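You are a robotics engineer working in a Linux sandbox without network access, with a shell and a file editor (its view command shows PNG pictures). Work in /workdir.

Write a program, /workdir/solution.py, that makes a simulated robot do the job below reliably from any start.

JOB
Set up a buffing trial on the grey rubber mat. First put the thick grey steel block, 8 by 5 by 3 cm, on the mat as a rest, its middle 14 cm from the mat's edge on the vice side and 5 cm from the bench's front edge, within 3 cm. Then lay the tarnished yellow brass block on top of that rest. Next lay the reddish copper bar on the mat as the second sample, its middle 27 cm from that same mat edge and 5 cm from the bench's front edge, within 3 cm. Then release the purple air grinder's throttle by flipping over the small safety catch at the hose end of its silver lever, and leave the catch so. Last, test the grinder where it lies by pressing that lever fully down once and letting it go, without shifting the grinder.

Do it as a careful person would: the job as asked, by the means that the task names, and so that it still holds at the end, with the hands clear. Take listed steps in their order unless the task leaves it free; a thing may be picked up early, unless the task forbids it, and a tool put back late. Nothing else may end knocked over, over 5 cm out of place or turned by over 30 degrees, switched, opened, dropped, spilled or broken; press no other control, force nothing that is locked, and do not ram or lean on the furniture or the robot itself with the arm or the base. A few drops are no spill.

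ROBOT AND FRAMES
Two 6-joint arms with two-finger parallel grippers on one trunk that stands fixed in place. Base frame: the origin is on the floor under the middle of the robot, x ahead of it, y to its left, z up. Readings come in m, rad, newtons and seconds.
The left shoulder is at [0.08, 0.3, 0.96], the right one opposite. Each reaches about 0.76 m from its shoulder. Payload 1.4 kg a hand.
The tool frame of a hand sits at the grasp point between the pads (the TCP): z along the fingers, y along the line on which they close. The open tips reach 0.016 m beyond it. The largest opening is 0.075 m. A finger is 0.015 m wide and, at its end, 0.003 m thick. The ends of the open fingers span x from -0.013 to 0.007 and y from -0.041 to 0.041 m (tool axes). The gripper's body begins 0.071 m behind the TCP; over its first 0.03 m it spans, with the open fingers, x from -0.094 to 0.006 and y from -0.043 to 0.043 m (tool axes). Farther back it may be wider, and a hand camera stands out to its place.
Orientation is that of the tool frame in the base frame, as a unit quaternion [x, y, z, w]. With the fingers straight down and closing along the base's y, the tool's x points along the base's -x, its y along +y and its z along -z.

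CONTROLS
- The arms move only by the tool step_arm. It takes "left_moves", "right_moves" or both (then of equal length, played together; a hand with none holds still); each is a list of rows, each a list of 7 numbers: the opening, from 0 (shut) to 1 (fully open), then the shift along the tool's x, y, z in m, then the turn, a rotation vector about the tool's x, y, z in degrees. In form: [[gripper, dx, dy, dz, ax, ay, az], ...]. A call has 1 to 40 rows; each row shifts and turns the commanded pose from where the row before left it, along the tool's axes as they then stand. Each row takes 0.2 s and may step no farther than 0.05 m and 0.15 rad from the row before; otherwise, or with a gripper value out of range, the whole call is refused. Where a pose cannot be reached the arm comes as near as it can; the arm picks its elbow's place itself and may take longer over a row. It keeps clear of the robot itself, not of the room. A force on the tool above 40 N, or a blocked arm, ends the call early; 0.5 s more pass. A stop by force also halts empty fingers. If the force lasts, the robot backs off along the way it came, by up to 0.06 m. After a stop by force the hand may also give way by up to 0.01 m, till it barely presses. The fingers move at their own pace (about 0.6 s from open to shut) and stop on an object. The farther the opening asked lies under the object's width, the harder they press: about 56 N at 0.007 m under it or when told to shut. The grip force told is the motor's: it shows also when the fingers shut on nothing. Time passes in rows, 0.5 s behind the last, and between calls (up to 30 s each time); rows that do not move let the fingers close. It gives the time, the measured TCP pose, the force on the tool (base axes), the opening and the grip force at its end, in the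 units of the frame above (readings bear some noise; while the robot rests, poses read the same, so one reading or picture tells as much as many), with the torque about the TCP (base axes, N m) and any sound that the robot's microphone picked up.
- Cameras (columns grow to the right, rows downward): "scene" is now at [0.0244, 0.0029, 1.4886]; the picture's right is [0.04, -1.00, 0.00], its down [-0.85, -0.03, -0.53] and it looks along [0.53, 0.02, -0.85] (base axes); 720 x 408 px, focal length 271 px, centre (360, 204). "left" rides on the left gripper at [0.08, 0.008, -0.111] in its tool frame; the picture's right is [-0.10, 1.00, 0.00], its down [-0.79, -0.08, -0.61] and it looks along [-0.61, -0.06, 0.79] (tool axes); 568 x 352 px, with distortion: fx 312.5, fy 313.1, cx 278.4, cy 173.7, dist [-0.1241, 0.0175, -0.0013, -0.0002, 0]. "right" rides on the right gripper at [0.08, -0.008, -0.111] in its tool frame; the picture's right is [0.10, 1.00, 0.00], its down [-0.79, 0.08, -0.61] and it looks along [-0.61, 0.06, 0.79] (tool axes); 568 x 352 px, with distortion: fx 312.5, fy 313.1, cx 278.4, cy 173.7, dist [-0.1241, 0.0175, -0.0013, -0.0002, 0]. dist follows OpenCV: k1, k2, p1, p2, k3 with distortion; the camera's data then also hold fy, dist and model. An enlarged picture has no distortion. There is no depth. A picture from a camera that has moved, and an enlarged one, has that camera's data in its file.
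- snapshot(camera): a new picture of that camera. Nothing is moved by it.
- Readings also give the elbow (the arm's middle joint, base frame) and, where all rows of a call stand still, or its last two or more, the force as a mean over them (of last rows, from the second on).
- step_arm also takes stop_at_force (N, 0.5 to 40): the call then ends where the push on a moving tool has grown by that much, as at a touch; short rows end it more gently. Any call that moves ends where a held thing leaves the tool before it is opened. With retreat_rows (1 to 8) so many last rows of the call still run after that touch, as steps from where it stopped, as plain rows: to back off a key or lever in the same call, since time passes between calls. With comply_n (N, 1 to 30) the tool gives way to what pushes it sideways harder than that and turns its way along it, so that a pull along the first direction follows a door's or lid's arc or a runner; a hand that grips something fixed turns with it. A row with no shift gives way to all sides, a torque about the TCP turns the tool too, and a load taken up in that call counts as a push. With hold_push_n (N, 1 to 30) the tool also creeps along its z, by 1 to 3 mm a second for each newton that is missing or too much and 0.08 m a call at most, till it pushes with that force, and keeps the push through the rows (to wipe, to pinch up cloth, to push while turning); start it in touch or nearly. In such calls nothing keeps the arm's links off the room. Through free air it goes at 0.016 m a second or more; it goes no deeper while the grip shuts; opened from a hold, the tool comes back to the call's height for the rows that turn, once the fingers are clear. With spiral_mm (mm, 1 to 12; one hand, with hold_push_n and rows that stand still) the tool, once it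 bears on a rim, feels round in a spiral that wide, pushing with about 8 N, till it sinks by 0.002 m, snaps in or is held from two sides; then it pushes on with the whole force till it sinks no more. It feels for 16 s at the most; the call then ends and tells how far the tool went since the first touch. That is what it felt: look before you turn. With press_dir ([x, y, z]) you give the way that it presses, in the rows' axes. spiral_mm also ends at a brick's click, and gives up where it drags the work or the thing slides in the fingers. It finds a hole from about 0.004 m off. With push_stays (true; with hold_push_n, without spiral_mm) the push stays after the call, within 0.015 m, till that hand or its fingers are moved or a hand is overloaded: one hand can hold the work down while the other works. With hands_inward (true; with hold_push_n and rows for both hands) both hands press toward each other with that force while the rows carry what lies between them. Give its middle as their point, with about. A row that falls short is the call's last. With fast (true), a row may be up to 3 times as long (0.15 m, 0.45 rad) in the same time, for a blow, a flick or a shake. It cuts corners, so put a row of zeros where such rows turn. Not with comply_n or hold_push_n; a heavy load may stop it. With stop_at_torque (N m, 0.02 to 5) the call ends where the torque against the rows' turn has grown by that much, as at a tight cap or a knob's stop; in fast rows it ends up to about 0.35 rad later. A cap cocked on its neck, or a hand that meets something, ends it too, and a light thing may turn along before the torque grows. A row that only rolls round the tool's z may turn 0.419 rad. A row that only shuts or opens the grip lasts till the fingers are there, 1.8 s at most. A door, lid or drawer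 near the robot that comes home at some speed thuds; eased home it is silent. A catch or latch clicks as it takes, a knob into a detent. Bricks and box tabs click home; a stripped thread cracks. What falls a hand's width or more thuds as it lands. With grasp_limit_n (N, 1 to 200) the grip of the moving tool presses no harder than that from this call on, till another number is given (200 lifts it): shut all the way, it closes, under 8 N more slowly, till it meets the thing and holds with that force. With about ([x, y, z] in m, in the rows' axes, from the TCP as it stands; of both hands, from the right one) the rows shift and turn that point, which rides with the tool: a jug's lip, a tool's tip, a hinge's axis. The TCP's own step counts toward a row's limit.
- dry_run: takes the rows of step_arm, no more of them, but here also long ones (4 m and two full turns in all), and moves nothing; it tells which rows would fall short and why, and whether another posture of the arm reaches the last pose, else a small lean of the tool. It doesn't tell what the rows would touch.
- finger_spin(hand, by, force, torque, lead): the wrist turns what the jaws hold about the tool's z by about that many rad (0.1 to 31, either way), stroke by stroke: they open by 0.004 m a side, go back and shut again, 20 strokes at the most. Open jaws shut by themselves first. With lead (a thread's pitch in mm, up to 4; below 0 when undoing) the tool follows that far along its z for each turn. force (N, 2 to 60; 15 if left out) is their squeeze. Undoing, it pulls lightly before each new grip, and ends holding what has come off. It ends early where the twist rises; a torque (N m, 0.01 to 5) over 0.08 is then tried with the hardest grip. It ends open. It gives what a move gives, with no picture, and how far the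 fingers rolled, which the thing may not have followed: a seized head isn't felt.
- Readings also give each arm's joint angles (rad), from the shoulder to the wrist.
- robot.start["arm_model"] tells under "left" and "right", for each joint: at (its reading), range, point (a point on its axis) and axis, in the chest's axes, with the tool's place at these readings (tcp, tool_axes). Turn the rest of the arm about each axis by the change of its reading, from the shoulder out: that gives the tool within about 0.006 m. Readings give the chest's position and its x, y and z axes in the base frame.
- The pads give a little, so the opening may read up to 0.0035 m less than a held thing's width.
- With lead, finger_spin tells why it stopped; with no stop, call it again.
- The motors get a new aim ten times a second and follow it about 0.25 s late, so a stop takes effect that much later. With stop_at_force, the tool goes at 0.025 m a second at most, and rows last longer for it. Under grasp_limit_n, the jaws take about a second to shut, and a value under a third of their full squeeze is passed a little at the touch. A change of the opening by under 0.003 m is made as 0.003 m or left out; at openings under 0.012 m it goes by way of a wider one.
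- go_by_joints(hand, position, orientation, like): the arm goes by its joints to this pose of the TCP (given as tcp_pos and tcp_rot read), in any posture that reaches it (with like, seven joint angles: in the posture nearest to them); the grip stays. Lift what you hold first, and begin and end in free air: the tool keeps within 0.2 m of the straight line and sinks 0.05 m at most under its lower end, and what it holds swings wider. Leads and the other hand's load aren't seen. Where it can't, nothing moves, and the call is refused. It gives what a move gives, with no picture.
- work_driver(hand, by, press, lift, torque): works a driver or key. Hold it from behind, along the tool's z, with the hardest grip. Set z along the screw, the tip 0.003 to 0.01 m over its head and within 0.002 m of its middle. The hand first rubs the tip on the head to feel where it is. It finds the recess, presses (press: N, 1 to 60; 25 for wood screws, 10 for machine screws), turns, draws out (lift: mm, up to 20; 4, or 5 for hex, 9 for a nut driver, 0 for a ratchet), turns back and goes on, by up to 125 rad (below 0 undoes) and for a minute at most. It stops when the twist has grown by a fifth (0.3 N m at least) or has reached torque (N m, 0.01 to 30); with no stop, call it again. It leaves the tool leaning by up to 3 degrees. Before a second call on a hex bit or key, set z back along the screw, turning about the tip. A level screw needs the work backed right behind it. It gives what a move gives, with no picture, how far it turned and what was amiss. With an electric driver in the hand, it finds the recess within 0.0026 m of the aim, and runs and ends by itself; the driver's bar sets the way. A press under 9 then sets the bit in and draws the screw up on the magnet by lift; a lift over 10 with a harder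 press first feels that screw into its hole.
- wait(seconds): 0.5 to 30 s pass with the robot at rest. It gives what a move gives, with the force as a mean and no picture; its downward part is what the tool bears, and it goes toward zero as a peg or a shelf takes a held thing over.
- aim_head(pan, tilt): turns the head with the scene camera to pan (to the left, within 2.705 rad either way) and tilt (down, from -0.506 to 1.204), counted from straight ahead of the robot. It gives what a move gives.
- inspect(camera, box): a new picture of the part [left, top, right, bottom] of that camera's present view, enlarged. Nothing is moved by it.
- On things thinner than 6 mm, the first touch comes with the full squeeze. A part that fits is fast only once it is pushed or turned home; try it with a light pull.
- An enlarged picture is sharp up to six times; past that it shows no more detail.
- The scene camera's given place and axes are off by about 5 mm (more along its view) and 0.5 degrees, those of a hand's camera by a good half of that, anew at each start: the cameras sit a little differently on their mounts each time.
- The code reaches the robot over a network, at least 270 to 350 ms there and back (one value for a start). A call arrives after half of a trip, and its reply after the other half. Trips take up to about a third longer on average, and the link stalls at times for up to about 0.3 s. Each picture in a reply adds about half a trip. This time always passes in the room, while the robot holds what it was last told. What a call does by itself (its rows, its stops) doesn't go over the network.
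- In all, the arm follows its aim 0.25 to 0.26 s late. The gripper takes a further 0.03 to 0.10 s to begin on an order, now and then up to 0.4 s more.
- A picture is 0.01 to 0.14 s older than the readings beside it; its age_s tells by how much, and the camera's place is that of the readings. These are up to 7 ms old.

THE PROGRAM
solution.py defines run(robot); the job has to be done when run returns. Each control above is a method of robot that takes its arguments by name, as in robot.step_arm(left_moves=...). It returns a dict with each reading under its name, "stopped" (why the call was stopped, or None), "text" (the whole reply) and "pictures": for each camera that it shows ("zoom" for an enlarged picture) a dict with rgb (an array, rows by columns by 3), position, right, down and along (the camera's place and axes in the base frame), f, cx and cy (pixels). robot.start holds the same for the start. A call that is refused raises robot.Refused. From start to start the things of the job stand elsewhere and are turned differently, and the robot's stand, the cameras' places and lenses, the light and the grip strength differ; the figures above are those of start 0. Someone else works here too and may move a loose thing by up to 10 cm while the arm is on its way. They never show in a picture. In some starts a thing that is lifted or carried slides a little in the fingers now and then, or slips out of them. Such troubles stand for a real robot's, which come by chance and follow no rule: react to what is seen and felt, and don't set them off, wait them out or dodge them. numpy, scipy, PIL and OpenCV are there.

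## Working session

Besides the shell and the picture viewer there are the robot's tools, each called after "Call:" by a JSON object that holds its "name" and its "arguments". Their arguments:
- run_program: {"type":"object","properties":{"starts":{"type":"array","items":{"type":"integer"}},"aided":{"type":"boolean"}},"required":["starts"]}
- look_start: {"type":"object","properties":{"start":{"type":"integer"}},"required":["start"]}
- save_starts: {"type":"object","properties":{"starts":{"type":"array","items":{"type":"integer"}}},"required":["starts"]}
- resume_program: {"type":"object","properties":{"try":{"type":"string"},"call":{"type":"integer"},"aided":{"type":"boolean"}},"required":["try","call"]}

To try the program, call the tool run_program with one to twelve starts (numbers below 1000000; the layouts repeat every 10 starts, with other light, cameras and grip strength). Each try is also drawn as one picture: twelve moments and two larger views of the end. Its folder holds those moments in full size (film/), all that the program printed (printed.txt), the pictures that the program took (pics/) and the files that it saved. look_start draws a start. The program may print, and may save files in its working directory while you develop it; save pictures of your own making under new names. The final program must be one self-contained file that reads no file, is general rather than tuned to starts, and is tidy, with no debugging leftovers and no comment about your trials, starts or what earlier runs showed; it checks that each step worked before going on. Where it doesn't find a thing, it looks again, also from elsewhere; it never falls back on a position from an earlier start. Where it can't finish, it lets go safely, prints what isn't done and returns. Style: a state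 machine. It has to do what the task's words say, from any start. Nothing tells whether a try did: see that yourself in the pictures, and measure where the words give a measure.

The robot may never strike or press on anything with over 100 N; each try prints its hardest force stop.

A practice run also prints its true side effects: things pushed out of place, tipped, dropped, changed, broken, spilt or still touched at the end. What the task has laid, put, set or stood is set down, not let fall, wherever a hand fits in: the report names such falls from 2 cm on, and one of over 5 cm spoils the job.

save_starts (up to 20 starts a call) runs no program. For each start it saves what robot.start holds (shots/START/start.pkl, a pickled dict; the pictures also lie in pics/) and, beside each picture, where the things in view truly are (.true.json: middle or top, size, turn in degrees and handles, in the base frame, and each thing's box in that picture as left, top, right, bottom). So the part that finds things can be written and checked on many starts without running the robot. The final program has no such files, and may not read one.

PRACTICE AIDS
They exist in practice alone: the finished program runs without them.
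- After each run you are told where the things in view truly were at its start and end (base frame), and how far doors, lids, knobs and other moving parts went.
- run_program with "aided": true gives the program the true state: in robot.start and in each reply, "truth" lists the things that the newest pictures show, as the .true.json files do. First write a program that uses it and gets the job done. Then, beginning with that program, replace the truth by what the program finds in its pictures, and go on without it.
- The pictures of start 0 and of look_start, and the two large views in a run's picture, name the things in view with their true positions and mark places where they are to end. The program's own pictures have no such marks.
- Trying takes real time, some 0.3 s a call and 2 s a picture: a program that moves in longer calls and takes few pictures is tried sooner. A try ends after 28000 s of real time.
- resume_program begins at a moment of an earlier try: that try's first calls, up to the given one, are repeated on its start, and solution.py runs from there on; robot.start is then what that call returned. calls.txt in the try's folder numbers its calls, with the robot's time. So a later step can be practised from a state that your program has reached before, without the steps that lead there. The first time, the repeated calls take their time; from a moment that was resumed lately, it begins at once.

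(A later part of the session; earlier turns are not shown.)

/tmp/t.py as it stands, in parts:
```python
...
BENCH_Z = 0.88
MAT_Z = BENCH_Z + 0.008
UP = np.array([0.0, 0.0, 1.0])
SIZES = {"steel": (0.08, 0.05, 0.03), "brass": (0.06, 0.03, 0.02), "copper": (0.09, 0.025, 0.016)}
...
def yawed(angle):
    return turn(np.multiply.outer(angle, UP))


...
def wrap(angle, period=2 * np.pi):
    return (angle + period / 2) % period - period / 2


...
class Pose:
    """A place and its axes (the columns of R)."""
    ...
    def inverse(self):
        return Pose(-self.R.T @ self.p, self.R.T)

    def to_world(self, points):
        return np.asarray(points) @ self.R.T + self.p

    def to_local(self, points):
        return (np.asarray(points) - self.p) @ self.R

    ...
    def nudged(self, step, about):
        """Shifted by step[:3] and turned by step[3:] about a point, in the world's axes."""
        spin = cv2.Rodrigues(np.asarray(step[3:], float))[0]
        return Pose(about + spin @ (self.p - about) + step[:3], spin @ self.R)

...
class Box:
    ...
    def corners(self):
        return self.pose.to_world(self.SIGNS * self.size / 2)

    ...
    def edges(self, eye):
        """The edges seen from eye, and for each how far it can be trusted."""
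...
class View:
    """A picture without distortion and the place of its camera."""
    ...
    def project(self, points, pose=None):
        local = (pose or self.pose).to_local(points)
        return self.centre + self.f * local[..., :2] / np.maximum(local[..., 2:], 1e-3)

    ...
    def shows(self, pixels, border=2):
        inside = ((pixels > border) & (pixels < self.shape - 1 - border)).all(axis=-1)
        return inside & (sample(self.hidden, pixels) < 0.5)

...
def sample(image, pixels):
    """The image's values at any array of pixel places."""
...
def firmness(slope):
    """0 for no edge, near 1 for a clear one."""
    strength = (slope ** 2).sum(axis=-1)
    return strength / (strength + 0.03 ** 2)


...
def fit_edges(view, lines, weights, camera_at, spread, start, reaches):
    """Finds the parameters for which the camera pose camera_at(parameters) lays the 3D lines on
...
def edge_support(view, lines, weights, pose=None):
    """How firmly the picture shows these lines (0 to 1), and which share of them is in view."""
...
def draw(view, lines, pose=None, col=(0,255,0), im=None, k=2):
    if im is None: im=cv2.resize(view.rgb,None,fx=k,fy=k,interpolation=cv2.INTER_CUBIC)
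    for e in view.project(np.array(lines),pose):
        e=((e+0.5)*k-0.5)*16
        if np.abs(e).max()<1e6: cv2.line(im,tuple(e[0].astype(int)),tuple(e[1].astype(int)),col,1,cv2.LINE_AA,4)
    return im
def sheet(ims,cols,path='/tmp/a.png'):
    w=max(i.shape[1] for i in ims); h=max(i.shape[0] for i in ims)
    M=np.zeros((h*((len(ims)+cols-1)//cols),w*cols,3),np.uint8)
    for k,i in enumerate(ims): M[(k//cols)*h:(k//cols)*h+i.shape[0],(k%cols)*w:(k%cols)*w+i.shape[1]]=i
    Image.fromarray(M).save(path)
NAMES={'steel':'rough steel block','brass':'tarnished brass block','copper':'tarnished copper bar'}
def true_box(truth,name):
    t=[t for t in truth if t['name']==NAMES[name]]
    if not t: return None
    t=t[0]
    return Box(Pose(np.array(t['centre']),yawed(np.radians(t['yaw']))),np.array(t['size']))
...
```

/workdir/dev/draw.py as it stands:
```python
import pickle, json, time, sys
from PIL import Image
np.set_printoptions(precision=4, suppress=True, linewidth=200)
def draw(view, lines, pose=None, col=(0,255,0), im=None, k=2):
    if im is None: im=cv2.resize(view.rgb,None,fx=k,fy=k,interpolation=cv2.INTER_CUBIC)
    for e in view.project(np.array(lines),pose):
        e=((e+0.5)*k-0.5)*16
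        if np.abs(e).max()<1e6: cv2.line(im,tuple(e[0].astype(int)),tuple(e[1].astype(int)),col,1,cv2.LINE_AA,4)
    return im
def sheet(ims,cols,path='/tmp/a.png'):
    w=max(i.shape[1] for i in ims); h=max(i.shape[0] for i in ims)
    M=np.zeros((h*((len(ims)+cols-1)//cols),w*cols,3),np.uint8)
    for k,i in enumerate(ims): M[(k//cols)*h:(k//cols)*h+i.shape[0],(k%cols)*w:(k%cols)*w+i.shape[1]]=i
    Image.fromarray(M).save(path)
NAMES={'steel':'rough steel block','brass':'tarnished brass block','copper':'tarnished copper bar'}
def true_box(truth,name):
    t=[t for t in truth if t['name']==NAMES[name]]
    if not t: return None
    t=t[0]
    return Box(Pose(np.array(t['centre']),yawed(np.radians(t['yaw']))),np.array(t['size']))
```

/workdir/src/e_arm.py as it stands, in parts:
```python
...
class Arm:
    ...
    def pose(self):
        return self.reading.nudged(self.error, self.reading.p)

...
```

View /tmp/a.png

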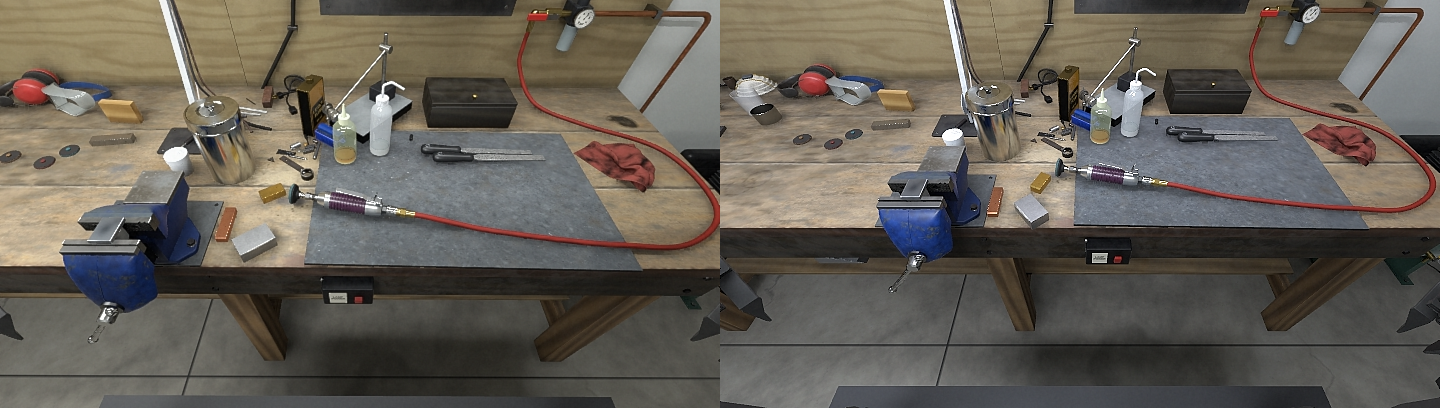

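```bash
cd /workdir; cat >> dev/draw.py <<'EOF'
import glob, os
def load_pic(path):
    d=json.load(open(path[:-4]+'.json')); d['rgb']=np.array(Image.open(path).convert('RGB')); return d
def layout(k):
    T={}
    for kk in (k%10,k%10+10):
        for c in ['scene','left','right']:
            for t in json.load(open(f'/workdir/shots/{kk}/pics/000_{c}.true.json'))['things']:
                if 'centre' in t: T.setdefault(t['name'],t)
    return list(T.values())
def stand(k):
    m=[t for t in layout(k) if t['name']=='rubber bench mat'][0]['centre']
    return np.array([m[0]-0.631,m[1]+0.244,0])
EOF
cat src/a_head.py src/b_view.py dev/draw.py > /tmp/t.py; cat >> /tmp/t.py <<'EOF'
np.set_printoptions(precision=2)
def med(v,pts): return np.median(sample(v.tones,v.project(np.array(pts))).reshape(-1,3),0)
def patch(c,r): return [np.array(c)+[a,b,0] for a in np.linspace(-r,r,5) for b in np.linspace(-r,r,5)]
print('mat | rel: wood steel brass copper purple blue')
for k in range(20,30):
    v=View(load_pic(sorted(glob.glob(f'runs/006_start{k}/pics/*_scene.png'))[-1])); o=stand(k)
    m=med(v,patch(o+[0.46,0.0,0.888],0.03))
    out=[med(v,patch(o+[0.48,0.15,0.88],0.02))-m]
    for n in NAMES:
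        b=true_box(layout(k),n); out.append(med(v,patch(b.pose.p+[0,0,b.size[2]/2],0.004))-m)
    out.append(med(v,patch(o+[0.545,0.025,0.915],0.008))-m); out.append(med(v,patch(o+[0.32,0.438,0.97],0.01))-m)
    print(m,'|',*out)
d=dict(pickle.load(open('runs/005_start5/log.pkl','rb')))
for tag in ['L1','L2','L3','L4']:
    v=View(d[tag+'z']['pictures']['zoom']); o=stand(5)
    out=[med(v,patch(o+[0.46,0.06,0.888],0.01)),med(v,patch(o+[0.48,0.15,0.88],0.01))]
    for n in NAMES:
        b=true_box(layout(5),n); out.append(med(v,patch(b.pose.p+[0,0,b.size[2]/2],0.004)))
    print(tag,*out)
EOF
python3 /tmp/t.py
```

```text
mat | rel: wood steel brass copper purple blue
[ 4.87 -0.05 -0.02] | [0.34 0.12 0.16] [0.39 0.04 0.02] [-0.11  0.27  0.73] [-0.16  0.46  0.36] [-0.31  0.29 -0.19] [-0.8  -0.22 -0.47]
[ 5.07 -0.02 -0.02] | [0.31 0.12 0.16] [0.42 0.03 0.02] [-0.09  0.25  0.7 ] [-0.14  0.33  0.3 ] [-0.59  0.37 -0.24] [-0.59 -0.31 -0.56]
[ 4.97 -0.07 -0.04] | [0.26 0.12 0.15] [0.29 0.04 0.02] [-0.06  0.23  0.54] [0.13 0.22 0.21] [-0.25  0.23 -0.14] [-0.68 -0.26 -0.49]
[ 4.82 -0.07 -0.06] | [0.31 0.13 0.16] [0.43 0.04 0.01] [-0.05  0.27  0.69] [-0.12  0.43  0.34] [-0.65  0.41 -0.28] [-0.66 -0.32 -0.55]
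[ 5.05 -0.07 -0.08] | [0.3  0.12 0.16] [0.46 0.03 0.02] [0.   0.24 0.65] [-0.23  0.46  0.35] [-0.58  0.36 -0.25] [-0.82 -0.23 -0.48]
[ 4.9  -0.06 -0.08] | [0.31 0.12 0.17] [0.34 0.04 0.03] [-0.09  0.27  0.72] [-0.22  0.46  0.35] [-0.66  0.41 -0.28] [-0.51 -0.36 -0.58]
[ 5.1  -0.05 -0.02] | [0.25 0.11 0.14] [0.4  0.03 0.02] [-0.05  0.25  0.69] [-0.19  0.43  0.35] [-0.53  0.37 -0.26] [-0.69 -0.3  -0.56]
[4.85 0.   0.01] | [0.27 0.11 0.14] [0.48 0.03 0.01] [-0.08  0.25  0.68] [-0.13  0.42  0.34] [-0.22  0.22 -0.13] [-0.78 -0.23 -0.45]
[ 4.88  0.   -0.  ] | [0.31 0.12 0.16] [0.33 0.03 0.03] [-0.15  0.24  0.68] [-0.31  0.41  0.32] [-0.14  0.2  -0.12] [-0.68 -0.27 -0.52]
[ 5.07 -0.09 -0.08] | [0.3  0.12 0.15] [0.39 0.04 0.01] [-0.11  0.26  0.69] [-0.26  0.44  0.33] [-0.14  0.2  -0.1 ] [-0.62 -0.3  -0.52]
L1 [ 4.9  -0.05 -0.02] [5.08 0.08 0.15] [ 5.02 -0.01  0.01] [4.46 0.19 0.58] [4.54 0.39 0.31]
L2 [ 4.85 -0.05 -0.02] [5.04 0.08 0.15] [4.93 0.   0.03] [4.43 0.22 0.63] [4.54 0.42 0.39]
L3 [4.58 0.07 0.16] [ 5.12 -0.    0.01] [ 5.17 -0.01 -0.01] [4.49 0.17 0.56] [4.61 0.41 0.34]
L4 [ 4.8  -0.05 -0.02] [5.07 0.07 0.15] [ 5.17 -0.01 -0.02] [4.41 0.17 0.56] [ 4.67 -0.04  0.  ]
```

```bash
cd /workdir; cat > src/c_find.py <<'EOF'

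# ---------------------------------------------------------------- finding things

# Colours as (red over green, green over blue) in log steps from the mat's grey, and their spread.
COLOURS = {"steel": ((0.035, 0.02), (0.04, 0.05)), "brass": ((0.25, 0.66), (0.10, 0.20)),
           "copper": ((0.42, 0.34), (0.16, 0.11)), "purple": ((0.36, -0.24), (0.17, 0.12)),
           "blue": ((-0.28, -0.52), (0.13, 0.18))}
USUAL_GREY = np.array([-0.05, -0.04])

# The grinder's frame: on its axis amid the purple sleeve, x toward the disc, z up.
SLEEVE_RADIUS, SLEEVE_LENGTH = 0.0205, 0.086
AXIS_Z = MAT_Z + 0.021


def likeness(tones, name, grey):
    mean, spread = COLOURS[name]
    return np.exp(-0.5 * (((tones[..., 1:] - grey - mean) / spread) ** 2).sum(axis=-1))


def flat_pose(x, y, z, yaw):
    return Pose(np.array([x, y, z], float), yawed(yaw))


def level_grid(frame, xs, ys):
    return frame.to_world(np.stack(np.meshgrid(xs, ys, [0.0], indexing="ij"), axis=-1)[:, :, 0])


def span_box(frame, xs, ys, zs):
    """The box between these bounds of a frame."""
    bounds = np.array([xs, ys, zs], float)
    return Box(frame.moved(frame.R @ bounds.mean(axis=1)), bounds[:, 1] - bounds[:, 0])


def split(lines, weights, longest=0.05):
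    """Cuts lines into pieces no longer than this."""
    parts, shares = [], []
    for (a, b), weight in zip(lines, weights):
        points = np.linspace(a, b, 2 + int(np.linalg.norm(b - a) / longest))
        parts += list(zip(points, points[1:]))
        shares += [weight] * (len(points) - 1)
    return np.array(parts).reshape(-1, 2, 3), np.array(shares)


def fit_flat(view, pose, outline, reaches, spread=(0.01, 0.01, 1e-5, 0.15)):
    """Shifts and turns a thing on its level until its outline lies on the picture's edges."""
    for stage in (reaches[:1], reaches[1:]):
        def moved(state):
            return pose.nudged(np.r_[state[:3], 0, 0, state[3]], pose.p)
        seen_from = pose.inverse() @ view.pose
        lines, weights = outline(seen_from.p)
        pose = moved(fit_edges(view, lines, weights, lambda state: moved(state).inverse() @ view.pose,
                               np.array(spread), np.zeros(4), stage))
    lines, weights = outline(pose.to_local(view.pose.p))
    return (pose, *edge_support(view, pose.to_world(lines), weights))


def find_mat_corner(view):
    """The mat's front corner on the vice side: wood beside grey, and a dark drop before both."""
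    step, best = 0.004, (0.0, None)
    xs, ys = np.arange(0.2, 1.1, step), np.arange(-0.8, 0.8, step)
    for yaw in np.radians(np.arange(-30, 31, 1.5)):
        grid = level_grid(flat_pose(0, 0, MAT_Z, yaw), xs, ys)
        pixels = view.project(grid)
        tones, shown = sample(view.tones, pixels), view.shows(pixels)
        warmth, light = tones[..., 1] + tones[..., 2], tones[..., 0]
        side = np.clip((np.roll(warmth, -1, 1) - np.roll(warmth, 1, 1)) / 0.25, -1, 1) * shown
        front = np.clip((np.roll(light, -1, 0) - np.roll(light, 2, 0)) / 0.6, -1, 1) * shown
        score = np.minimum(np.roll(ndimage.uniform_filter1d(side, 70, axis=0), -35, 0),
                           np.roll(ndimage.uniform_filter1d(front, 120, axis=1), 20, 1))
        score += 0.5 * np.roll(ndimage.uniform_filter1d(front, 120, axis=1), 20, 1)
        score += 0.5 * np.roll(ndimage.uniform_filter1d(side, 70, axis=0), -35, 0)
        if score.max() > best[0]:
            best = score.max(), Pose(grid[np.unravel_index(score.argmax(), score.shape)], yawed(yaw))
    return best[1] if best[0] > 0.8 else None


def mat_outline(eye):
    """The edges at the mat's corner, in its frame; the foot of a side counts where that is seen."""
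    lines = [[(0.005, 0, 0), (0.3, 0, 0)], [(0, -0.005, 0), (0, -0.4, 0)]]
    if eye[1] > 0.25 * eye[2]:
        lines.append([(0.005, 0, BENCH_Z - MAT_Z), (0.3, 0, BENCH_Z - MAT_Z)])
    return split(np.array(lines), np.ones(len(lines)), 0.06)


def find_bench_frame(view, mat):
    """On the bench's front edge in line with the mat's side: x into the bench, y toward the vice."""
    bench = mat.moved((BENCH_Z - MAT_Z) * UP)
    ys, offsets = np.arange(0.005, 0.2, 0.002), np.arange(-0.04, 0.015, 0.0005)
    best = (0.0, None)
    for yaw in np.radians(np.arange(-4, 4.1, 0.25)):
        frame = Pose(bench.p, yawed(bench.yaw + yaw))
        light = sample(view.tones, view.project(level_grid(frame, offsets, ys)))[..., 0]
        rise = np.clip(light[6:] - light[:-6], -0.5, 0.5).mean(axis=1)
        if rise.max() > best[0]:
            best = rise.max(), frame.moved(frame.R[:, 0] * offsets[3 + rise.argmax()])
    return best[1] if best[0] > 0.1 else None


def resting_sizes(name):
    """A piece's sizes as it may rest: flat first, then on its side, then on its end."""
    a, b, c = SIZES[name]
    return [np.array(size) for size in ((a, b, c), (a, c, b), (b, c, a))]


def top_candidates(view, name, size, level, centre, radius, grey, count=5):
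    """The poses at which a top face of this size and colour shows best."""
    step = 0.0015
    ticks = np.arange(-radius - 0.05, radius + 0.05, step)
    cells = np.rint(size[:2] / step).astype(int)
    found = []
    for yaw in np.radians(np.arange(0, 90, 6)):
        frame = flat_pose(*centre[:2], level + size[2], yaw)
        grid = level_grid(frame, ticks, ticks)
        pixels = view.project(grid)
        tones = cv2.GaussianBlur(sample(view.tones, pixels), (0, 0), 0.8)
        colour = (likeness(tones, name, grey) * view.shows(pixels)).astype(np.float32)
        slopes = [np.gradient(tones * np.float32([1, 2.5, 2]), axis=axis) for axis in (0, 1)]
        for quarter, shape in enumerate((cells, cells[::-1])):
            sides = []
            for axis in (0, 1):
                window = np.ones(2, int)
                window[axis] = shape[1 - axis] // 3
                firm = firmness(cv2.blur(slopes[axis], tuple(window.tolist())) * 0.7)
                window[axis] = 2 * shape[1 - axis] // 3
                firm = ndimage.maximum_filter1d(cv2.blur(firm, tuple(window.tolist())), 3, axis=axis)
                sides += [np.roll(firm, sign * (shape[axis] // 2), axis) for sign in (-1, 1)]
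            inner = cv2.blur(colour, tuple((shape[::-1] - 3).tolist()))
            score = (np.mean(sides, axis=0) + np.sort(sides, axis=0)[1]) * (0.15 + inner)
            score *= np.hypot(ticks[:, None], ticks) < radius
            for _ in range(2):
                i, j = np.unravel_index(score.argmax(), score.shape)
                place = grid[i, j] - UP * size[2] / 2
                found.append((score[i, j], Pose(place, yawed(yaw + quarter * np.pi / 2))))
                score[max(i - 12, 0):i + 12, max(j - 12, 0):j + 12] = 0
    chosen = []
    for _, pose in sorted(found, key=lambda entry: -entry[0]):
        if all(np.linalg.norm(pose.p - other.p) > 0.008 or abs(wrap(pose.yaw - other.yaw, np.pi)) > 0.25
               for other in chosen):
            chosen.append(pose)
    return chosen[:count]


def colour_support(view, name, box, grey):
    """How much of the box's outline the piece's colour fills, and how much it spills around it."""
    hull = cv2.convexHull(view.project(box.corners()).astype(np.float32))[:, 0]
    rim = np.concatenate([np.linspace(a, b, 6, endpoint=False) for a, b in zip(hull, np.roll(hull, 1, 0))])
    middle = view.project(box.pose.p)
    shares = []
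    for scales in ((0.25, 0.5, 0.7, 0.85), (1.2, 1.35)):
        pixels = middle + np.array(scales)[:, None, None] * (rim - middle)
        shown = view.shows(pixels)
        shares.append((likeness(sample(view.tones, pixels), name, grey) * shown).sum() / max(shown.sum(), 1))
    return shares


def fit_piece(view, name, box, grey, reaches=(5, 3, 2), **options):
    """The box drawn onto the picture's edges, and how well it then fits (0 to 1)."""
    shape = Box(flat_pose(0, 0, 0, 0), box.size)
    pose, firm, seen = fit_flat(view, box.pose, shape.edges, reaches, **options)
    box = Box(pose, box.size)
    inside, around = colour_support(view, name, box, grey)
    spill = 0.0 if name == "steel" else around
    return box, firm * min(1.0, seen / 0.6) * min(1.0, 0.4 + 1.5 * inside) * (1 - 0.6 * spill)


def grinder_outline(eye):
    """The sleeve's two flanks and its end rings as seen from eye, in the grinder's frame."""
    facing = np.arctan2(eye[2], eye[1])
    limb = np.arccos(SLEEVE_RADIUS / np.hypot(eye[1], eye[2]))

    def point(x, angle):
        return x, SLEEVE_RADIUS * np.cos(angle), SLEEVE_RADIUS * np.sin(angle)
    half = SLEEVE_LENGTH / 2
    lines = [[point(-0.9 * half, facing + side * limb), point(0.9 * half, facing + side * limb)] for side in (-1, 1)]
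    weights = [1.0, 1.0]
    arcs = facing + np.linspace(-0.8, 0.8, 5) * limb
    for x in (-half, half):
        lines += [[point(x, a), point(x, b)] for a, b in zip(arcs, arcs[1:])]
        weights += [1.0] * 4
    return np.array(lines), np.array(weights)


def find_sleeve(view, bench, grey):
    """The purple sleeve's rough pose; x points to the end without the red hose."""
    xs, ys = np.arange(0.0, 0.45, 0.001), np.arange(-0.6, 0.3, 0.001)
    grid = level_grid(bench.moved((AXIS_Z - BENCH_Z) * UP), xs, ys)
    pixels = view.project(grid)
    tones = sample(view.tones, pixels)
    purple = (tones[..., 1] - grey[0] > 0.1) & (tones[..., 2] - grey[1] < -0.07) & view.shows(pixels)
    labels, count = ndimage.label(ndimage.binary_opening(ndimage.binary_closing(purple, iterations=4), iterations=4))
    if not count:
        return None
    points = grid[labels == 1 + np.argmax(np.bincount(labels.ravel())[1:])]
    if not 1500 < len(points) < 8000:
        return None
    axis = np.linalg.svd(points - points.mean(axis=0), full_matrices=False)[2][0]
    reds = []
    for sign in (1, -1):
        frame = Pose(points.mean(axis=0), yawed(np.arctan2(sign * axis[1], sign * axis[0])))
        behind = level_grid(frame, np.arange(-0.26, -0.15, 0.002), np.arange(-0.05, 0.05, 0.002))
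        tones = sample(view.tones, view.project(behind))
        reds.append((((tones[..., 1] - grey[0] > 0.5) & (tones[..., 2] - grey[1] < 0.25)).mean(), sign, frame))
    return max(reds)[2]


def vice_boxes(vice):
    """The vice, in a frame on the bench under the middle of its base plate's front edge."""
    return [span_box(vice, *bounds) for bounds in (
        ((0.0, 0.185), (-0.104, 0.104), (-0.01, 0.005)),
        ((0.0, 0.125), (-0.09, 0.09), (0.0, 0.021)),
        ((0.035, 0.07), (-0.083, 0.083), (0.0, 0.032)),
        ((0.0, 0.173), (-0.047, 0.047), (0.0, 0.116)),
        ((-0.066, 0.03), (-0.067, 0.067), (0.07, 0.154)),
        ((0.03, 0.075), (-0.06, 0.06), (0.07, 0.14)),
        ((-0.045, 0.005), (-0.025, 0.025), (0.1, 0.163)),
        ((-0.115, -0.04), (-0.066, 0.066), (-0.02, 0.135)),
        ((-0.15, -0.1), (-0.03, 0.09), (-0.05, 0.075)))]


def vice_outline(_):
    lines = [[(0.005, -0.104, 0.005), (0.18, -0.104, 0.005)], [(0.184, -0.1, 0.005), (0.184, -0.06, 0.005)],
             [(0.08, -0.0455, 0.114), (0.168, -0.0455, 0.114)], [(0.08, 0.0455, 0.114), (0.168, 0.0455, 0.114)],
             [(0.171, -0.04, 0.114), (0.171, 0.04, 0.114)], [(-0.062, -0.06, 0.143), (-0.062, 0.06, 0.143)]]
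    return np.array(lines), np.ones(len(lines))


def find_vice(view, bench, grey):
    """Slides the vice's outline along the bench's front edge to where its blue and its edges show."""
    lines, weights = vice_outline(None)
    paint = np.array([(x, y, z) for x, z in ((-0.085, 0.115), (-0.1, 0.09)) for y in np.linspace(-0.045, 0.045, 7)]
                     + [(x, -0.047, z) for x in (0.09, 0.12, 0.15) for z in (0.05, 0.07, 0.09)])
    best = (0.0, None)
    for x, y in itertools.product(np.arange(-0.012, 0.013, 0.003), np.arange(0.15, 0.7, 0.002)):
        vice = bench.moved(bench.R @ (x, y, 0))
        blue = likeness(sample(view.tones, view.project(vice.to_world(paint))), "blue", grey).mean()
        if blue > 0.15:
            firm, seen = edge_support(view, vice.to_world(lines), weights)
            best = max(best, (firm * seen * (0.5 + blue), vice), key=lambda entry: entry[0])
    return best[1] if best[0] > 0.3 else None

EOF
cat src/a_head.py src/b_view.py src/c_find.py dev/draw.py > /tmp/t.py; cat >> /tmp/t.py <<'EOF'
np.set_printoptions(precision=1)
d=dict(pickle.load(open('runs/005_start5/log.pkl','rb')))
ims=[]
for k in list(range(20,30)):
    v=View(load_pic(sorted(glob.glob(f'runs/006_start{k}/pics/*_scene.png'))[-1])); o=stand(k)
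    t=time.time(); mat=find_mat_corner(v)
    mat,firm,seen=fit_flat(v,mat,mat_outline,(3,2,2)); bench=find_bench_frame(v,mat)
    grey=np.median(sample(v.tones,v.project(level_grid(mat,np.arange(.02,.25,.01),np.arange(-.3,-.02,.01)))).reshape(-1,3),0)[1:]
    e=mat.p-o-[0.4047,0.116,0.888]
    print(k,'mat',e*1000,round(np.degrees(mat.yaw),1),round(firm,2),'bench',(bench.p-mat.p)*1000,round(np.degrees(bench.yaw),1),end=' ')
    g=find_sleeve(v,bench,grey); vi=find_vice(v,bench,grey)
    print('g',(g.p-o-e)*1000,round(np.degrees(g.yaw),1),'vice',None if vi is None else (vi.p-o-e)*1000,round(time.time()-t,1))
v=View(d['wide']['pictures']['zoom']); 
mat=find_mat_corner(View(d['scene']['pictures']['scene'])); mat,firm,seen=fit_flat(v,mat,mat_outline,(6,3,2)); bench=find_bench_frame(v,mat)
grey=np.median(sample(v.tones,v.project(level_grid(mat,np.arange(.02,.25,.01),np.arange(-.3,-.02,.01)))).reshape(-1,3),0)[1:]
e=mat.p-stand(5)-[0.4047,0.116,0.888]; print(e*1000,np.degrees(mat.yaw),np.degrees(bench.yaw),(bench.p-mat.p)*1000)
for n in NAMES:
    tb=true_box(layout(5),n)
    for size in resting_sizes(n)[:2]:
        t=time.time(); C=top_candidates(v,n,size,BENCH_Z,bench.to_world([0.12,0.05,0]),0.25,grey)
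        r=[fit_piece(v,n,Box(c,size),grey) for c in C]
        print(n,size*1000,[(round(float(q),2),((b.pose.p-e-tb.pose.p)*1000).round(0)[:2].tolist(),round(np.degrees(wrap(b.pose.yaw-tb.pose.yaw,np.pi)))) for b,q in r],round(time.time()-t,1))
g=find_sleeve(v,bench,grey); v=View(d['grinder']['pictures']['zoom'])
g,firm,seen=fit_flat(v,g,grinder_outline,(8,3,2)); print((g.p-e)*1000,np.degrees(g.yaw),firm)
for nm,P in dict(cpiv=[0.643,-0.134,0.936],cmid=[0.643,-0.137,0.948],lpiv=[0.641,-0.146,0.933],lmid=[0.651,-0.099,0.942],disc=[0.685,0.057,0.909],coupler=[0.63,-0.197,0.908]).items(): print(nm,g.to_local(np.array(P)+e*[1,1,0])*1000)
res=0.0001
X,Z=np.meshgrid(np.arange(0.06,-0.09,-res),np.arange(0.06,-0.005,-res))
im=sample(v.rgb,v.project(g.to_world(np.stack([X,X*0+0.006,Z],-1)))).copy()
for x in np.arange(0.06,-0.09,-0.01): cv2.line(im,(int(round((0.06-x)/res)),0),(int(round((0.06-x)/res)),700),(255,255,0) if abs(x)<1e-6 else (0,160,0),1)
for z in np.arange(0.06,-0.005,-0.01): cv2.line(im,(0,int(round((0.06-z)/res))),(1500,int(round((0.06-z)/res))),(255,255,0) if abs(z)<1e-6 else (0,160,0),1)
L,w=grinder_outline(g.to_local(v.pose.p))
sheet([im,draw(v,g.to_world(L))[20:400]],1)
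EOF
python3 /tmp/t.py
```

```text
20 mat [0.8 2.5 0. ] -1.5 0.98 bench [-6.   0.1 -8. ] -0.5 g [555.7  28.4 909. ] 68.9 vice [407.8 438.  880. ] 0.8
21 mat [8.5 6.8 0. ] -0.2 0.98 bench [-6.5 -0.  -8. ] 0.0 g [558.9  30.8 909. ] 67.3 vice [398. 444. 880.] 0.8
22 mat [-9.7 -9.2  0. ] -1.5 0.98 bench [-5.5  0.  -8. ] -0.2 g [551.   29.4 909. ] 69.5 vice [397.4 428.  880. ] 0.8
23 mat [8.8 6.7 0. ] -1.5 0.98 bench [-5. -0. -8.] 0.0 g [556.6  26.2 909. ] 69.0 vice [405.5 434.  880. ] 0.8
24 mat [ 3.5 -0.5  0. ] -1.2 0.98 bench [-6. -0. -8.] 0.1 g [556.3  28.2 909. ] 67.9 vice [407.3 440.  880. ] 0.8
25 mat [ 5.  -0.8  0. ] -1.3 0.98 bench [-6.  0. -8.] -0.0 g [556.8  25.7 909. ] 71.9 vice [402. 434. 880.] 0.8
26 mat [ 3.5 -4.7  0. ] -2.2 0.98 bench [-6.   0.1 -8. ] -1.0 g [555.3  24.6 909. ] 68.6 vice [407. 432. 880.] 0.8
27 mat [-0.6 10.   0. ] -1.1 0.97 bench [-5.5 -0.1 -8. ] 0.7 g [556.5  30.1 909. ] 68.1 vice [401.5 434.  880. ] 0.9Traceback (most recent call last):
  File "/tmp/t.py", line 534, in <module>
    print(k,'mat',e*1000,round(np.degrees(mat.yaw),1),round(firm,2),'bench',(bench.p-mat.p)*1000,round(np.degrees(bench.yaw),1),end=' ')
                                                                             ^^^^^^^
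AttributeError: 'NoneType' object has no attribute 'p'
```

View /tmp/a.png

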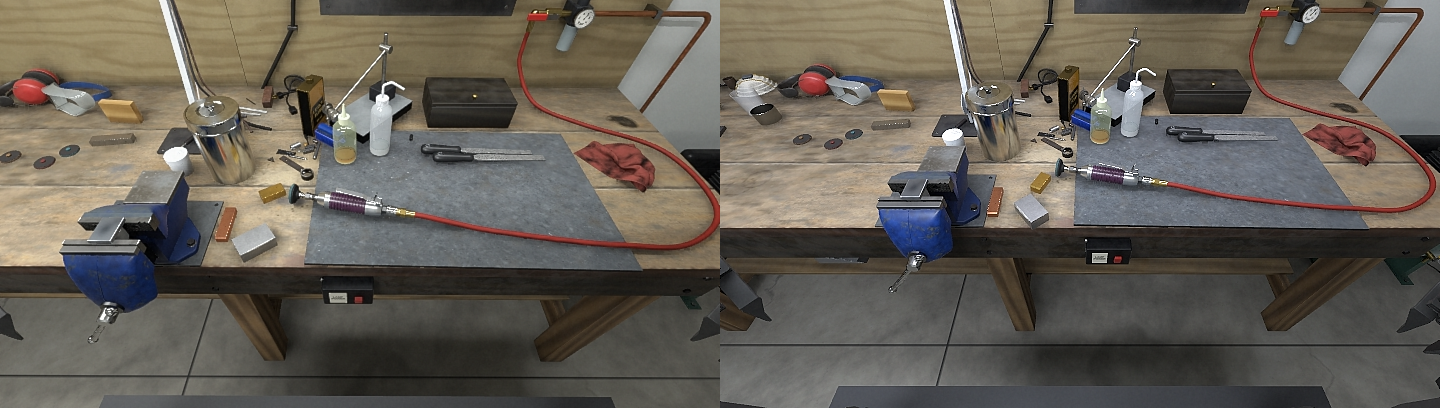

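```bash
cd /workdir; ls -la . src dev runs; cat src/a_head.py src/b_view.py
```

```text
.:
total 56
drwxr-xr-x  8 agent agent  4096 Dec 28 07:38 .
drwxr-xr-x 22 root  root   4096 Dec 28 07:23 ..
drwxr-xr-x  2 agent agent  4096 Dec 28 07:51 dev
drwxr-xr-x  2 agent agent  4096 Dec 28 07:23 pics
drwxr-xr-x 16 agent agent  4096 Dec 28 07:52 runs
drwxr-xr-x 22 agent agent  4096 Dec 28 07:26 shots
-rw-r--r--  1 agent agent 23275 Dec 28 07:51 solution.py
drwxr-xr-x  2 agent agent  4096 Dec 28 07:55 src
drwxr-xr-x  3 agent agent  4096 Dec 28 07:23 start0

dev:
total 36
drwxr-xr-x 2 agent agent 4096 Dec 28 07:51 .
drwxr-xr-x 8 agent agent 4096 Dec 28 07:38 ..
-rw-r--r-- 1 agent agent 1725 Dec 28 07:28 base.py
-rw-r--r-- 1 agent agent  775 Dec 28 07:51 dbg.py
-rw-r--r-- 1 agent agent 1641 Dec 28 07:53 draw.py
-rw-r--r-- 1 agent agent 1257 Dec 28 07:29 kin.py
-rw-r--r-- 1 agent agent  325 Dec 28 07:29 mont.py
-rw-r--r-- 1 agent agent  516 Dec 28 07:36 show.py
-rw-r--r-- 1 agent agent  606 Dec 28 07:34 util.py

runs:
total 64
drwxr-xr-x 16 agent agent 4096 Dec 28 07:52 .
drwxr-xr-x  8 agent agent 4096 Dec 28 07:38 ..
drwxr-xr-x  3 agent agent 4096 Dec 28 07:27 002_start5
drwxr-xr-x  4 agent agent 4096 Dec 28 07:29 003_start0
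drwxr-xr-x  4 agent agent 4096 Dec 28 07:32 004_start0
drwxr-xr-x  4 agent agent 4096 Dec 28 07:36 005_start5
drwxr-xr-x  4 agent agent 4096 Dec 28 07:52 006_start20
drwxr-xr-x  4 agent agent 4096 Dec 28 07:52 006_start21
drwxr-xr-x  4 agent agent 4096 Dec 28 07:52 006_start22
drwxr-xr-x  4 agent agent 4096 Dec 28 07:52 006_start23
drwxr-xr-x  4 agent agent 4096 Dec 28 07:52 006_start24
drwxr-xr-x  4 agent agent 4096 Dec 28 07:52 006_start25
drwxr-xr-x  4 agent agent 4096 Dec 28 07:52 006_start26
drwxr-xr-x  4 agent agent 4096 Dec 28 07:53 006_start27
drwxr-xr-x  4 agent agent 4096 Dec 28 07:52 006_start28
drwxr-xr-x  4 agent agent 4096 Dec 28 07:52 006_start29

src:
total 48
drwxr-xr-x 2 agent agent  4096 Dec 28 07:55 .
drwxr-xr-x 8 agent agent  4096 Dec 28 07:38 ..
-rw-r--r-- 1 agent agent  3580 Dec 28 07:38 a_head.py
-rw-r--r-- 1 agent agent  6835 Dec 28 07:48 b_view.py
-rw-r--r-- 1 agent agent 12106 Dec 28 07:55 c_find.py
-rw-r--r-- 1 agent agent  6466 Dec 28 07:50 d_body.py
-rw-r--r-- 1 agent agent  4822 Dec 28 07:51 e_arm.py
"""Sets up a buffing trial: steel rest, brass block, copper bar, safety catch, throttle test.

The head camera finds the things on the bench. Before each contact, the hand's own camera is
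matched to them, which tells how far the hand truly is from its readings.
"""
import itertools
from dataclasses import dataclass, field, replace

import cv2
import numpy as np
from scipy import ndimage
from scipy.optimize import least_squares
from scipy.sparse.csgraph import dijkstra
from scipy.spatial.transform import Rotation

BENCH_Z = 0.88
MAT_Z = BENCH_Z + 0.008
UP = np.array([0.0, 0.0, 1.0])
SIZES = {"steel": (0.08, 0.05, 0.03), "brass": (0.06, 0.03, 0.02), "copper": (0.09, 0.025, 0.016)}


# ---------------------------------------------------------------- geometry

def turn(vector):
    """Rotation matrix of a rotation vector (rad); a stack of vectors gives a stack."""
    return Rotation.from_rotvec(vector).as_matrix()


def turn_vector(matrix):
    return Rotation.from_matrix(matrix).as_rotvec()


def yawed(angle):
    return turn(np.multiply.outer(angle, UP))


def unit(vector):
    return vector / np.linalg.norm(vector, axis=-1, keepdims=True)


def wrap(angle, period=2 * np.pi):
    return (angle + period / 2) % period - period / 2


@dataclass
class Pose:
    """A place and its axes (the columns of R)."""
    p: np.ndarray
    R: np.ndarray

    def __matmul__(self, other):
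        return Pose(self.p + self.R @ other.p, self.R @ other.R)

    def inverse(self):
        return Pose(-self.R.T @ self.p, self.R.T)

    def to_world(self, points):
        return np.asarray(points) @ self.R.T + self.p

    def to_local(self, points):
        return (np.asarray(points) - self.p) @ self.R

    def moved(self, shift):
        return Pose(self.p + shift, self.R)

    def nudged(self, step, about):
        """Shifted by step[:3] and turned by step[3:] about a point, in the world's axes."""
        spin = cv2.Rodrigues(np.asarray(step[3:], float))[0]
        return Pose(about + spin @ (self.p - about) + step[:3], spin @ self.R)

    @property
    def yaw(self):
        return np.arctan2(self.R[1, 0], self.R[0, 0])


@dataclass
class Box:
    pose: Pose
    size: np.ndarray

    SIGNS = np.array(list(itertools.product((-1, 1), repeat=3)))

    @property
    def top(self):
        return self.pose.p[2] + self.size[2] / 2

    @property
    def bottom(self):
        return self.pose.p[2] - self.size[2] / 2

    def corners(self):
        return self.pose.to_world(self.SIGNS * self.size / 2)

    def distance(self, points):
        over = np.abs(self.pose.to_local(points)) - self.size / 2
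        return np.linalg.norm(np.maximum(over, 0), axis=-1) + np.minimum(over.max(axis=-1), 0)

    def edges(self, eye):
        """The edges seen from eye, and for each how far it can be trusted."""
        half = self.size / 2
        local_eye = self.pose.to_local(eye)
        found, weights = [], []
        for along in range(3):
            a, b = (along + 1) % 3, (along + 2) % 3
            for sa, sb in itertools.product((-1, 1), repeat=2):
                facing = int(sa * local_eye[a] > half[a]) + int(sb * local_eye[b] > half[b])
                if facing:
                    ends = np.zeros((2, 3))
                    ends[:, along] = -0.88 * half[along], 0.88 * half[along]
                    ends[:, a], ends[:, b] = sa * (half[a] - 0.0004), sb * (half[b] - 0.0004)
                    found.append(self.pose.to_world(ends))
                    weights.append(1.0 if facing == 1 else 0.35)
        return np.array(found), np.array(weights)


# ---------------------------------------------------------------- pictures

class View:
    """A picture without distortion and the place of its camera."""

    def __init__(self, picture):
        self.rgb = np.asarray(picture["rgb"])
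        self.f = picture["f"]
        self.centre = np.array([picture["cx"], picture["cy"]]) - 0.5
        axes = np.column_stack([picture[key] for key in ("right", "down", "along")])
        self.pose = Pose(np.array(picture["position"], float), Rotation.from_matrix(axes).as_matrix())
        self.shape = np.array(self.rgb.shape[1::-1])
        self.hidden = np.zeros(self.rgb.shape[:2], np.float32)
        logs = np.log(cv2.GaussianBlur(self.rgb.astype(np.float32), (0, 0), 0.9) + 12)
        red, green, blue = np.moveaxis(logs, 2, 0)
        self.tones = np.dstack([(red + 2 * green + blue) / 4, red - green, green - blue])
        weighted = self.tones * np.float32([1, 2.5, 2])
        self.slopes = cv2.Sobel(weighted, -1, 1, 0) / 8, cv2.Sobel(weighted, -1, 0, 1) / 8

    def project(self, points, pose=None):
        local = (pose or self.pose).to_local(points)
        return self.centre + self.f * local[..., :2] / np.maximum(local[..., 2:], 1e-3)

    def rays(self, pixels):
        flat = (np.asarray(pixels, float) - self.centre) / self.f
        return np.concatenate([flat, np.ones(flat.shape[:-1] + (1,))], axis=-1) @ self.pose.R.T

    def on_level(self, pixels, z):
        rays = self.rays(pixels)
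        return self.pose.p + rays * (z - self.pose.p[2]) / rays[..., 2:]

    def shows(self, pixels, border=2):
        inside = ((pixels > border) & (pixels < self.shape - 1 - border)).all(axis=-1)
        return inside & (sample(self.hidden, pixels) < 0.5)

    def hide(self, points, grow=3):
        """Marks the outline of a convex body as telling nothing about what lies behind."""
        hull = cv2.convexHull(np.clip(self.project(points), -5000, 5000).astype(np.int32))
        cv2.fillConvexPoly(self.hidden, hull, 1.0)
        if grow:
            cv2.polylines(self.hidden, [hull], True, 1.0, 2 * grow)

    def slope_across(self, pixels, normals):
        return sum(sample(self.slopes[k], pixels) * normals[..., k, None] for k in range(2))


def sample(image, pixels):
    """The image's values at any array of pixel places."""
    flat = np.asarray(pixels, np.float32).reshape(-1, 2)
    count = len(flat)
    grid = np.resize(flat, (-(-count // 1024), 1024, 2)) if count > 1024 else flat[None]
    values = cv2.remap(image, grid, None, cv2.INTER_LINEAR, borderMode=cv2.BORDER_REPLICATE)
    return values.reshape((-1,) + image.shape[2:])[:count].reshape(np.shape(pixels)[:-1] + image.shape[2:])


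def firmness(slope):
    """0 for no edge, near 1 for a clear one."""
    strength = (slope ** 2).sum(axis=-1)
    return strength / (strength + 0.03 ** 2)


def trace_edge(view, ends, reach):
    """Seeks the straight edge near a line of pixels: two points on it, as shares of the line and
    pixels, its normal and its firmness; None if too little of the line is in view."""
    length = np.linalg.norm(ends[1] - ends[0])
    if not 5 < length < 5000:
        return None
    shares = np.linspace(0, 1, int(np.clip(length / 2, 8, 60)))
    normal = (ends[1] - ends[0])[::-1] * (-1, 1) / length
    points = ends[0] + shares[:, None] * (ends[1] - ends[0])
    seen = view.shows(points)
    if seen.sum() < 6:
        return None
    shares, points = shares[seen], points[seen]
    offsets = np.arange(-2 * reach, 2 * reach + 1) / 2
    slopes = view.slope_across(points[:, None] + offsets[:, None] * normal, normal)
    first, last = np.meshgrid(*[np.arange(len(offsets))] * 2, indexing="ij")
    blend = (shares - shares[0]) / (shares[-1] - shares[0])
    index = np.rint(first[..., None] * (1 - blend) + last[..., None] * blend).astype(int)
    along = slopes[np.arange(len(points)), index]
    parts = np.stack([part.mean(axis=2) for part in np.array_split(along, 3, axis=2)], axis=2)
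    size = np.sqrt(np.linalg.norm(parts, axis=-1)).mean(axis=-1)
    size *= 1 - 0.15 * (offsets[first] ** 2 + offsets[last] ** 2) / reach ** 2
    size[np.abs(offsets[first] - offsets[last]) > 1 + 0.15 * length * (shares[-1] - shares[0])] = 0
    i, j = np.unravel_index(size.argmax(), size.shape)
    found = np.array([points[0] + offsets[i] * normal, points[-1] + offsets[j] * normal])
    cover = min(1.0, length * (shares[-1] - shares[0]) / 40)
    return shares[[0, -1]], found, normal, firmness(parts[i, j]).mean() * np.sqrt(cover)


def fit_edges(view, lines, weights, camera_at, spread, start, reaches):
    """Finds the parameters for which the camera pose camera_at(parameters) lays the 3D lines on
    the picture's edges; spread is how far each may be expected to lie from zero."""
    state = np.array(start, float)
    for reach in reaches:
        pose = camera_at(state)
        points, pixels, normals, trust = [], [], [], []
        for line, weight in zip(lines, weights):
            traced = trace_edge(view, view.project(line, pose), reach)
            if traced:
                shares, found, normal, firm = traced
                depth = pose.to_local(line)[:, 2]
                shares = shares / depth[1] / (shares / depth[1] + (1 - shares) / depth[0])
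                points += list(line[0] + shares[:, None] * (line[1] - line[0]))
                pixels += list(found)
                normals += [normal] * 2
                trust += [weight * firm] * 2
        if not points:
            break
        points, pixels, normals, trust = map(np.array, (points, pixels, normals, trust))
        soft = max(0.8, reach / 3)

        def misses(scaled):
            off = ((view.project(points, camera_at(scaled * spread)) - pixels) * normals).sum(axis=1)
            off = np.sign(off) * soft * np.sqrt(np.log1p((off / soft) ** 2))
            return np.r_[off * trust / 0.6, scaled]

        state = least_squares(misses, state / spread, method="lm", max_nfev=120).x * spread
    return state


def edge_support(view, lines, weights, pose=None):
    """How firmly the picture shows these lines (0 to 1), and which share of them is in view."""
    firm = seen = whole = 0.0
    for ends, weight in zip(view.project(lines, pose), weights):
        length = np.linalg.norm(ends[1] - ends[0])
        points = np.linspace(ends[0], ends[1], 12)
        normal = (ends[1] - ends[0])[::-1] * (-1, 1) / max(length, 1e-6)
        slopes = view.slope_across(points + np.array([-1, 0, 1])[:, None, None] * normal, normal)
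        shown = view.shows(points).reshape(3, 4).all(axis=1)
        best = firmness(slopes.reshape(3, 3, 4, 3).mean(axis=2)).max(axis=0)
        firm += weight * length * (best * shown).mean()
        seen += weight * length * shown.mean()
        whole += weight * length
    return firm / max(seen, 1e-6), seen / max(whole, 1e-6)
```

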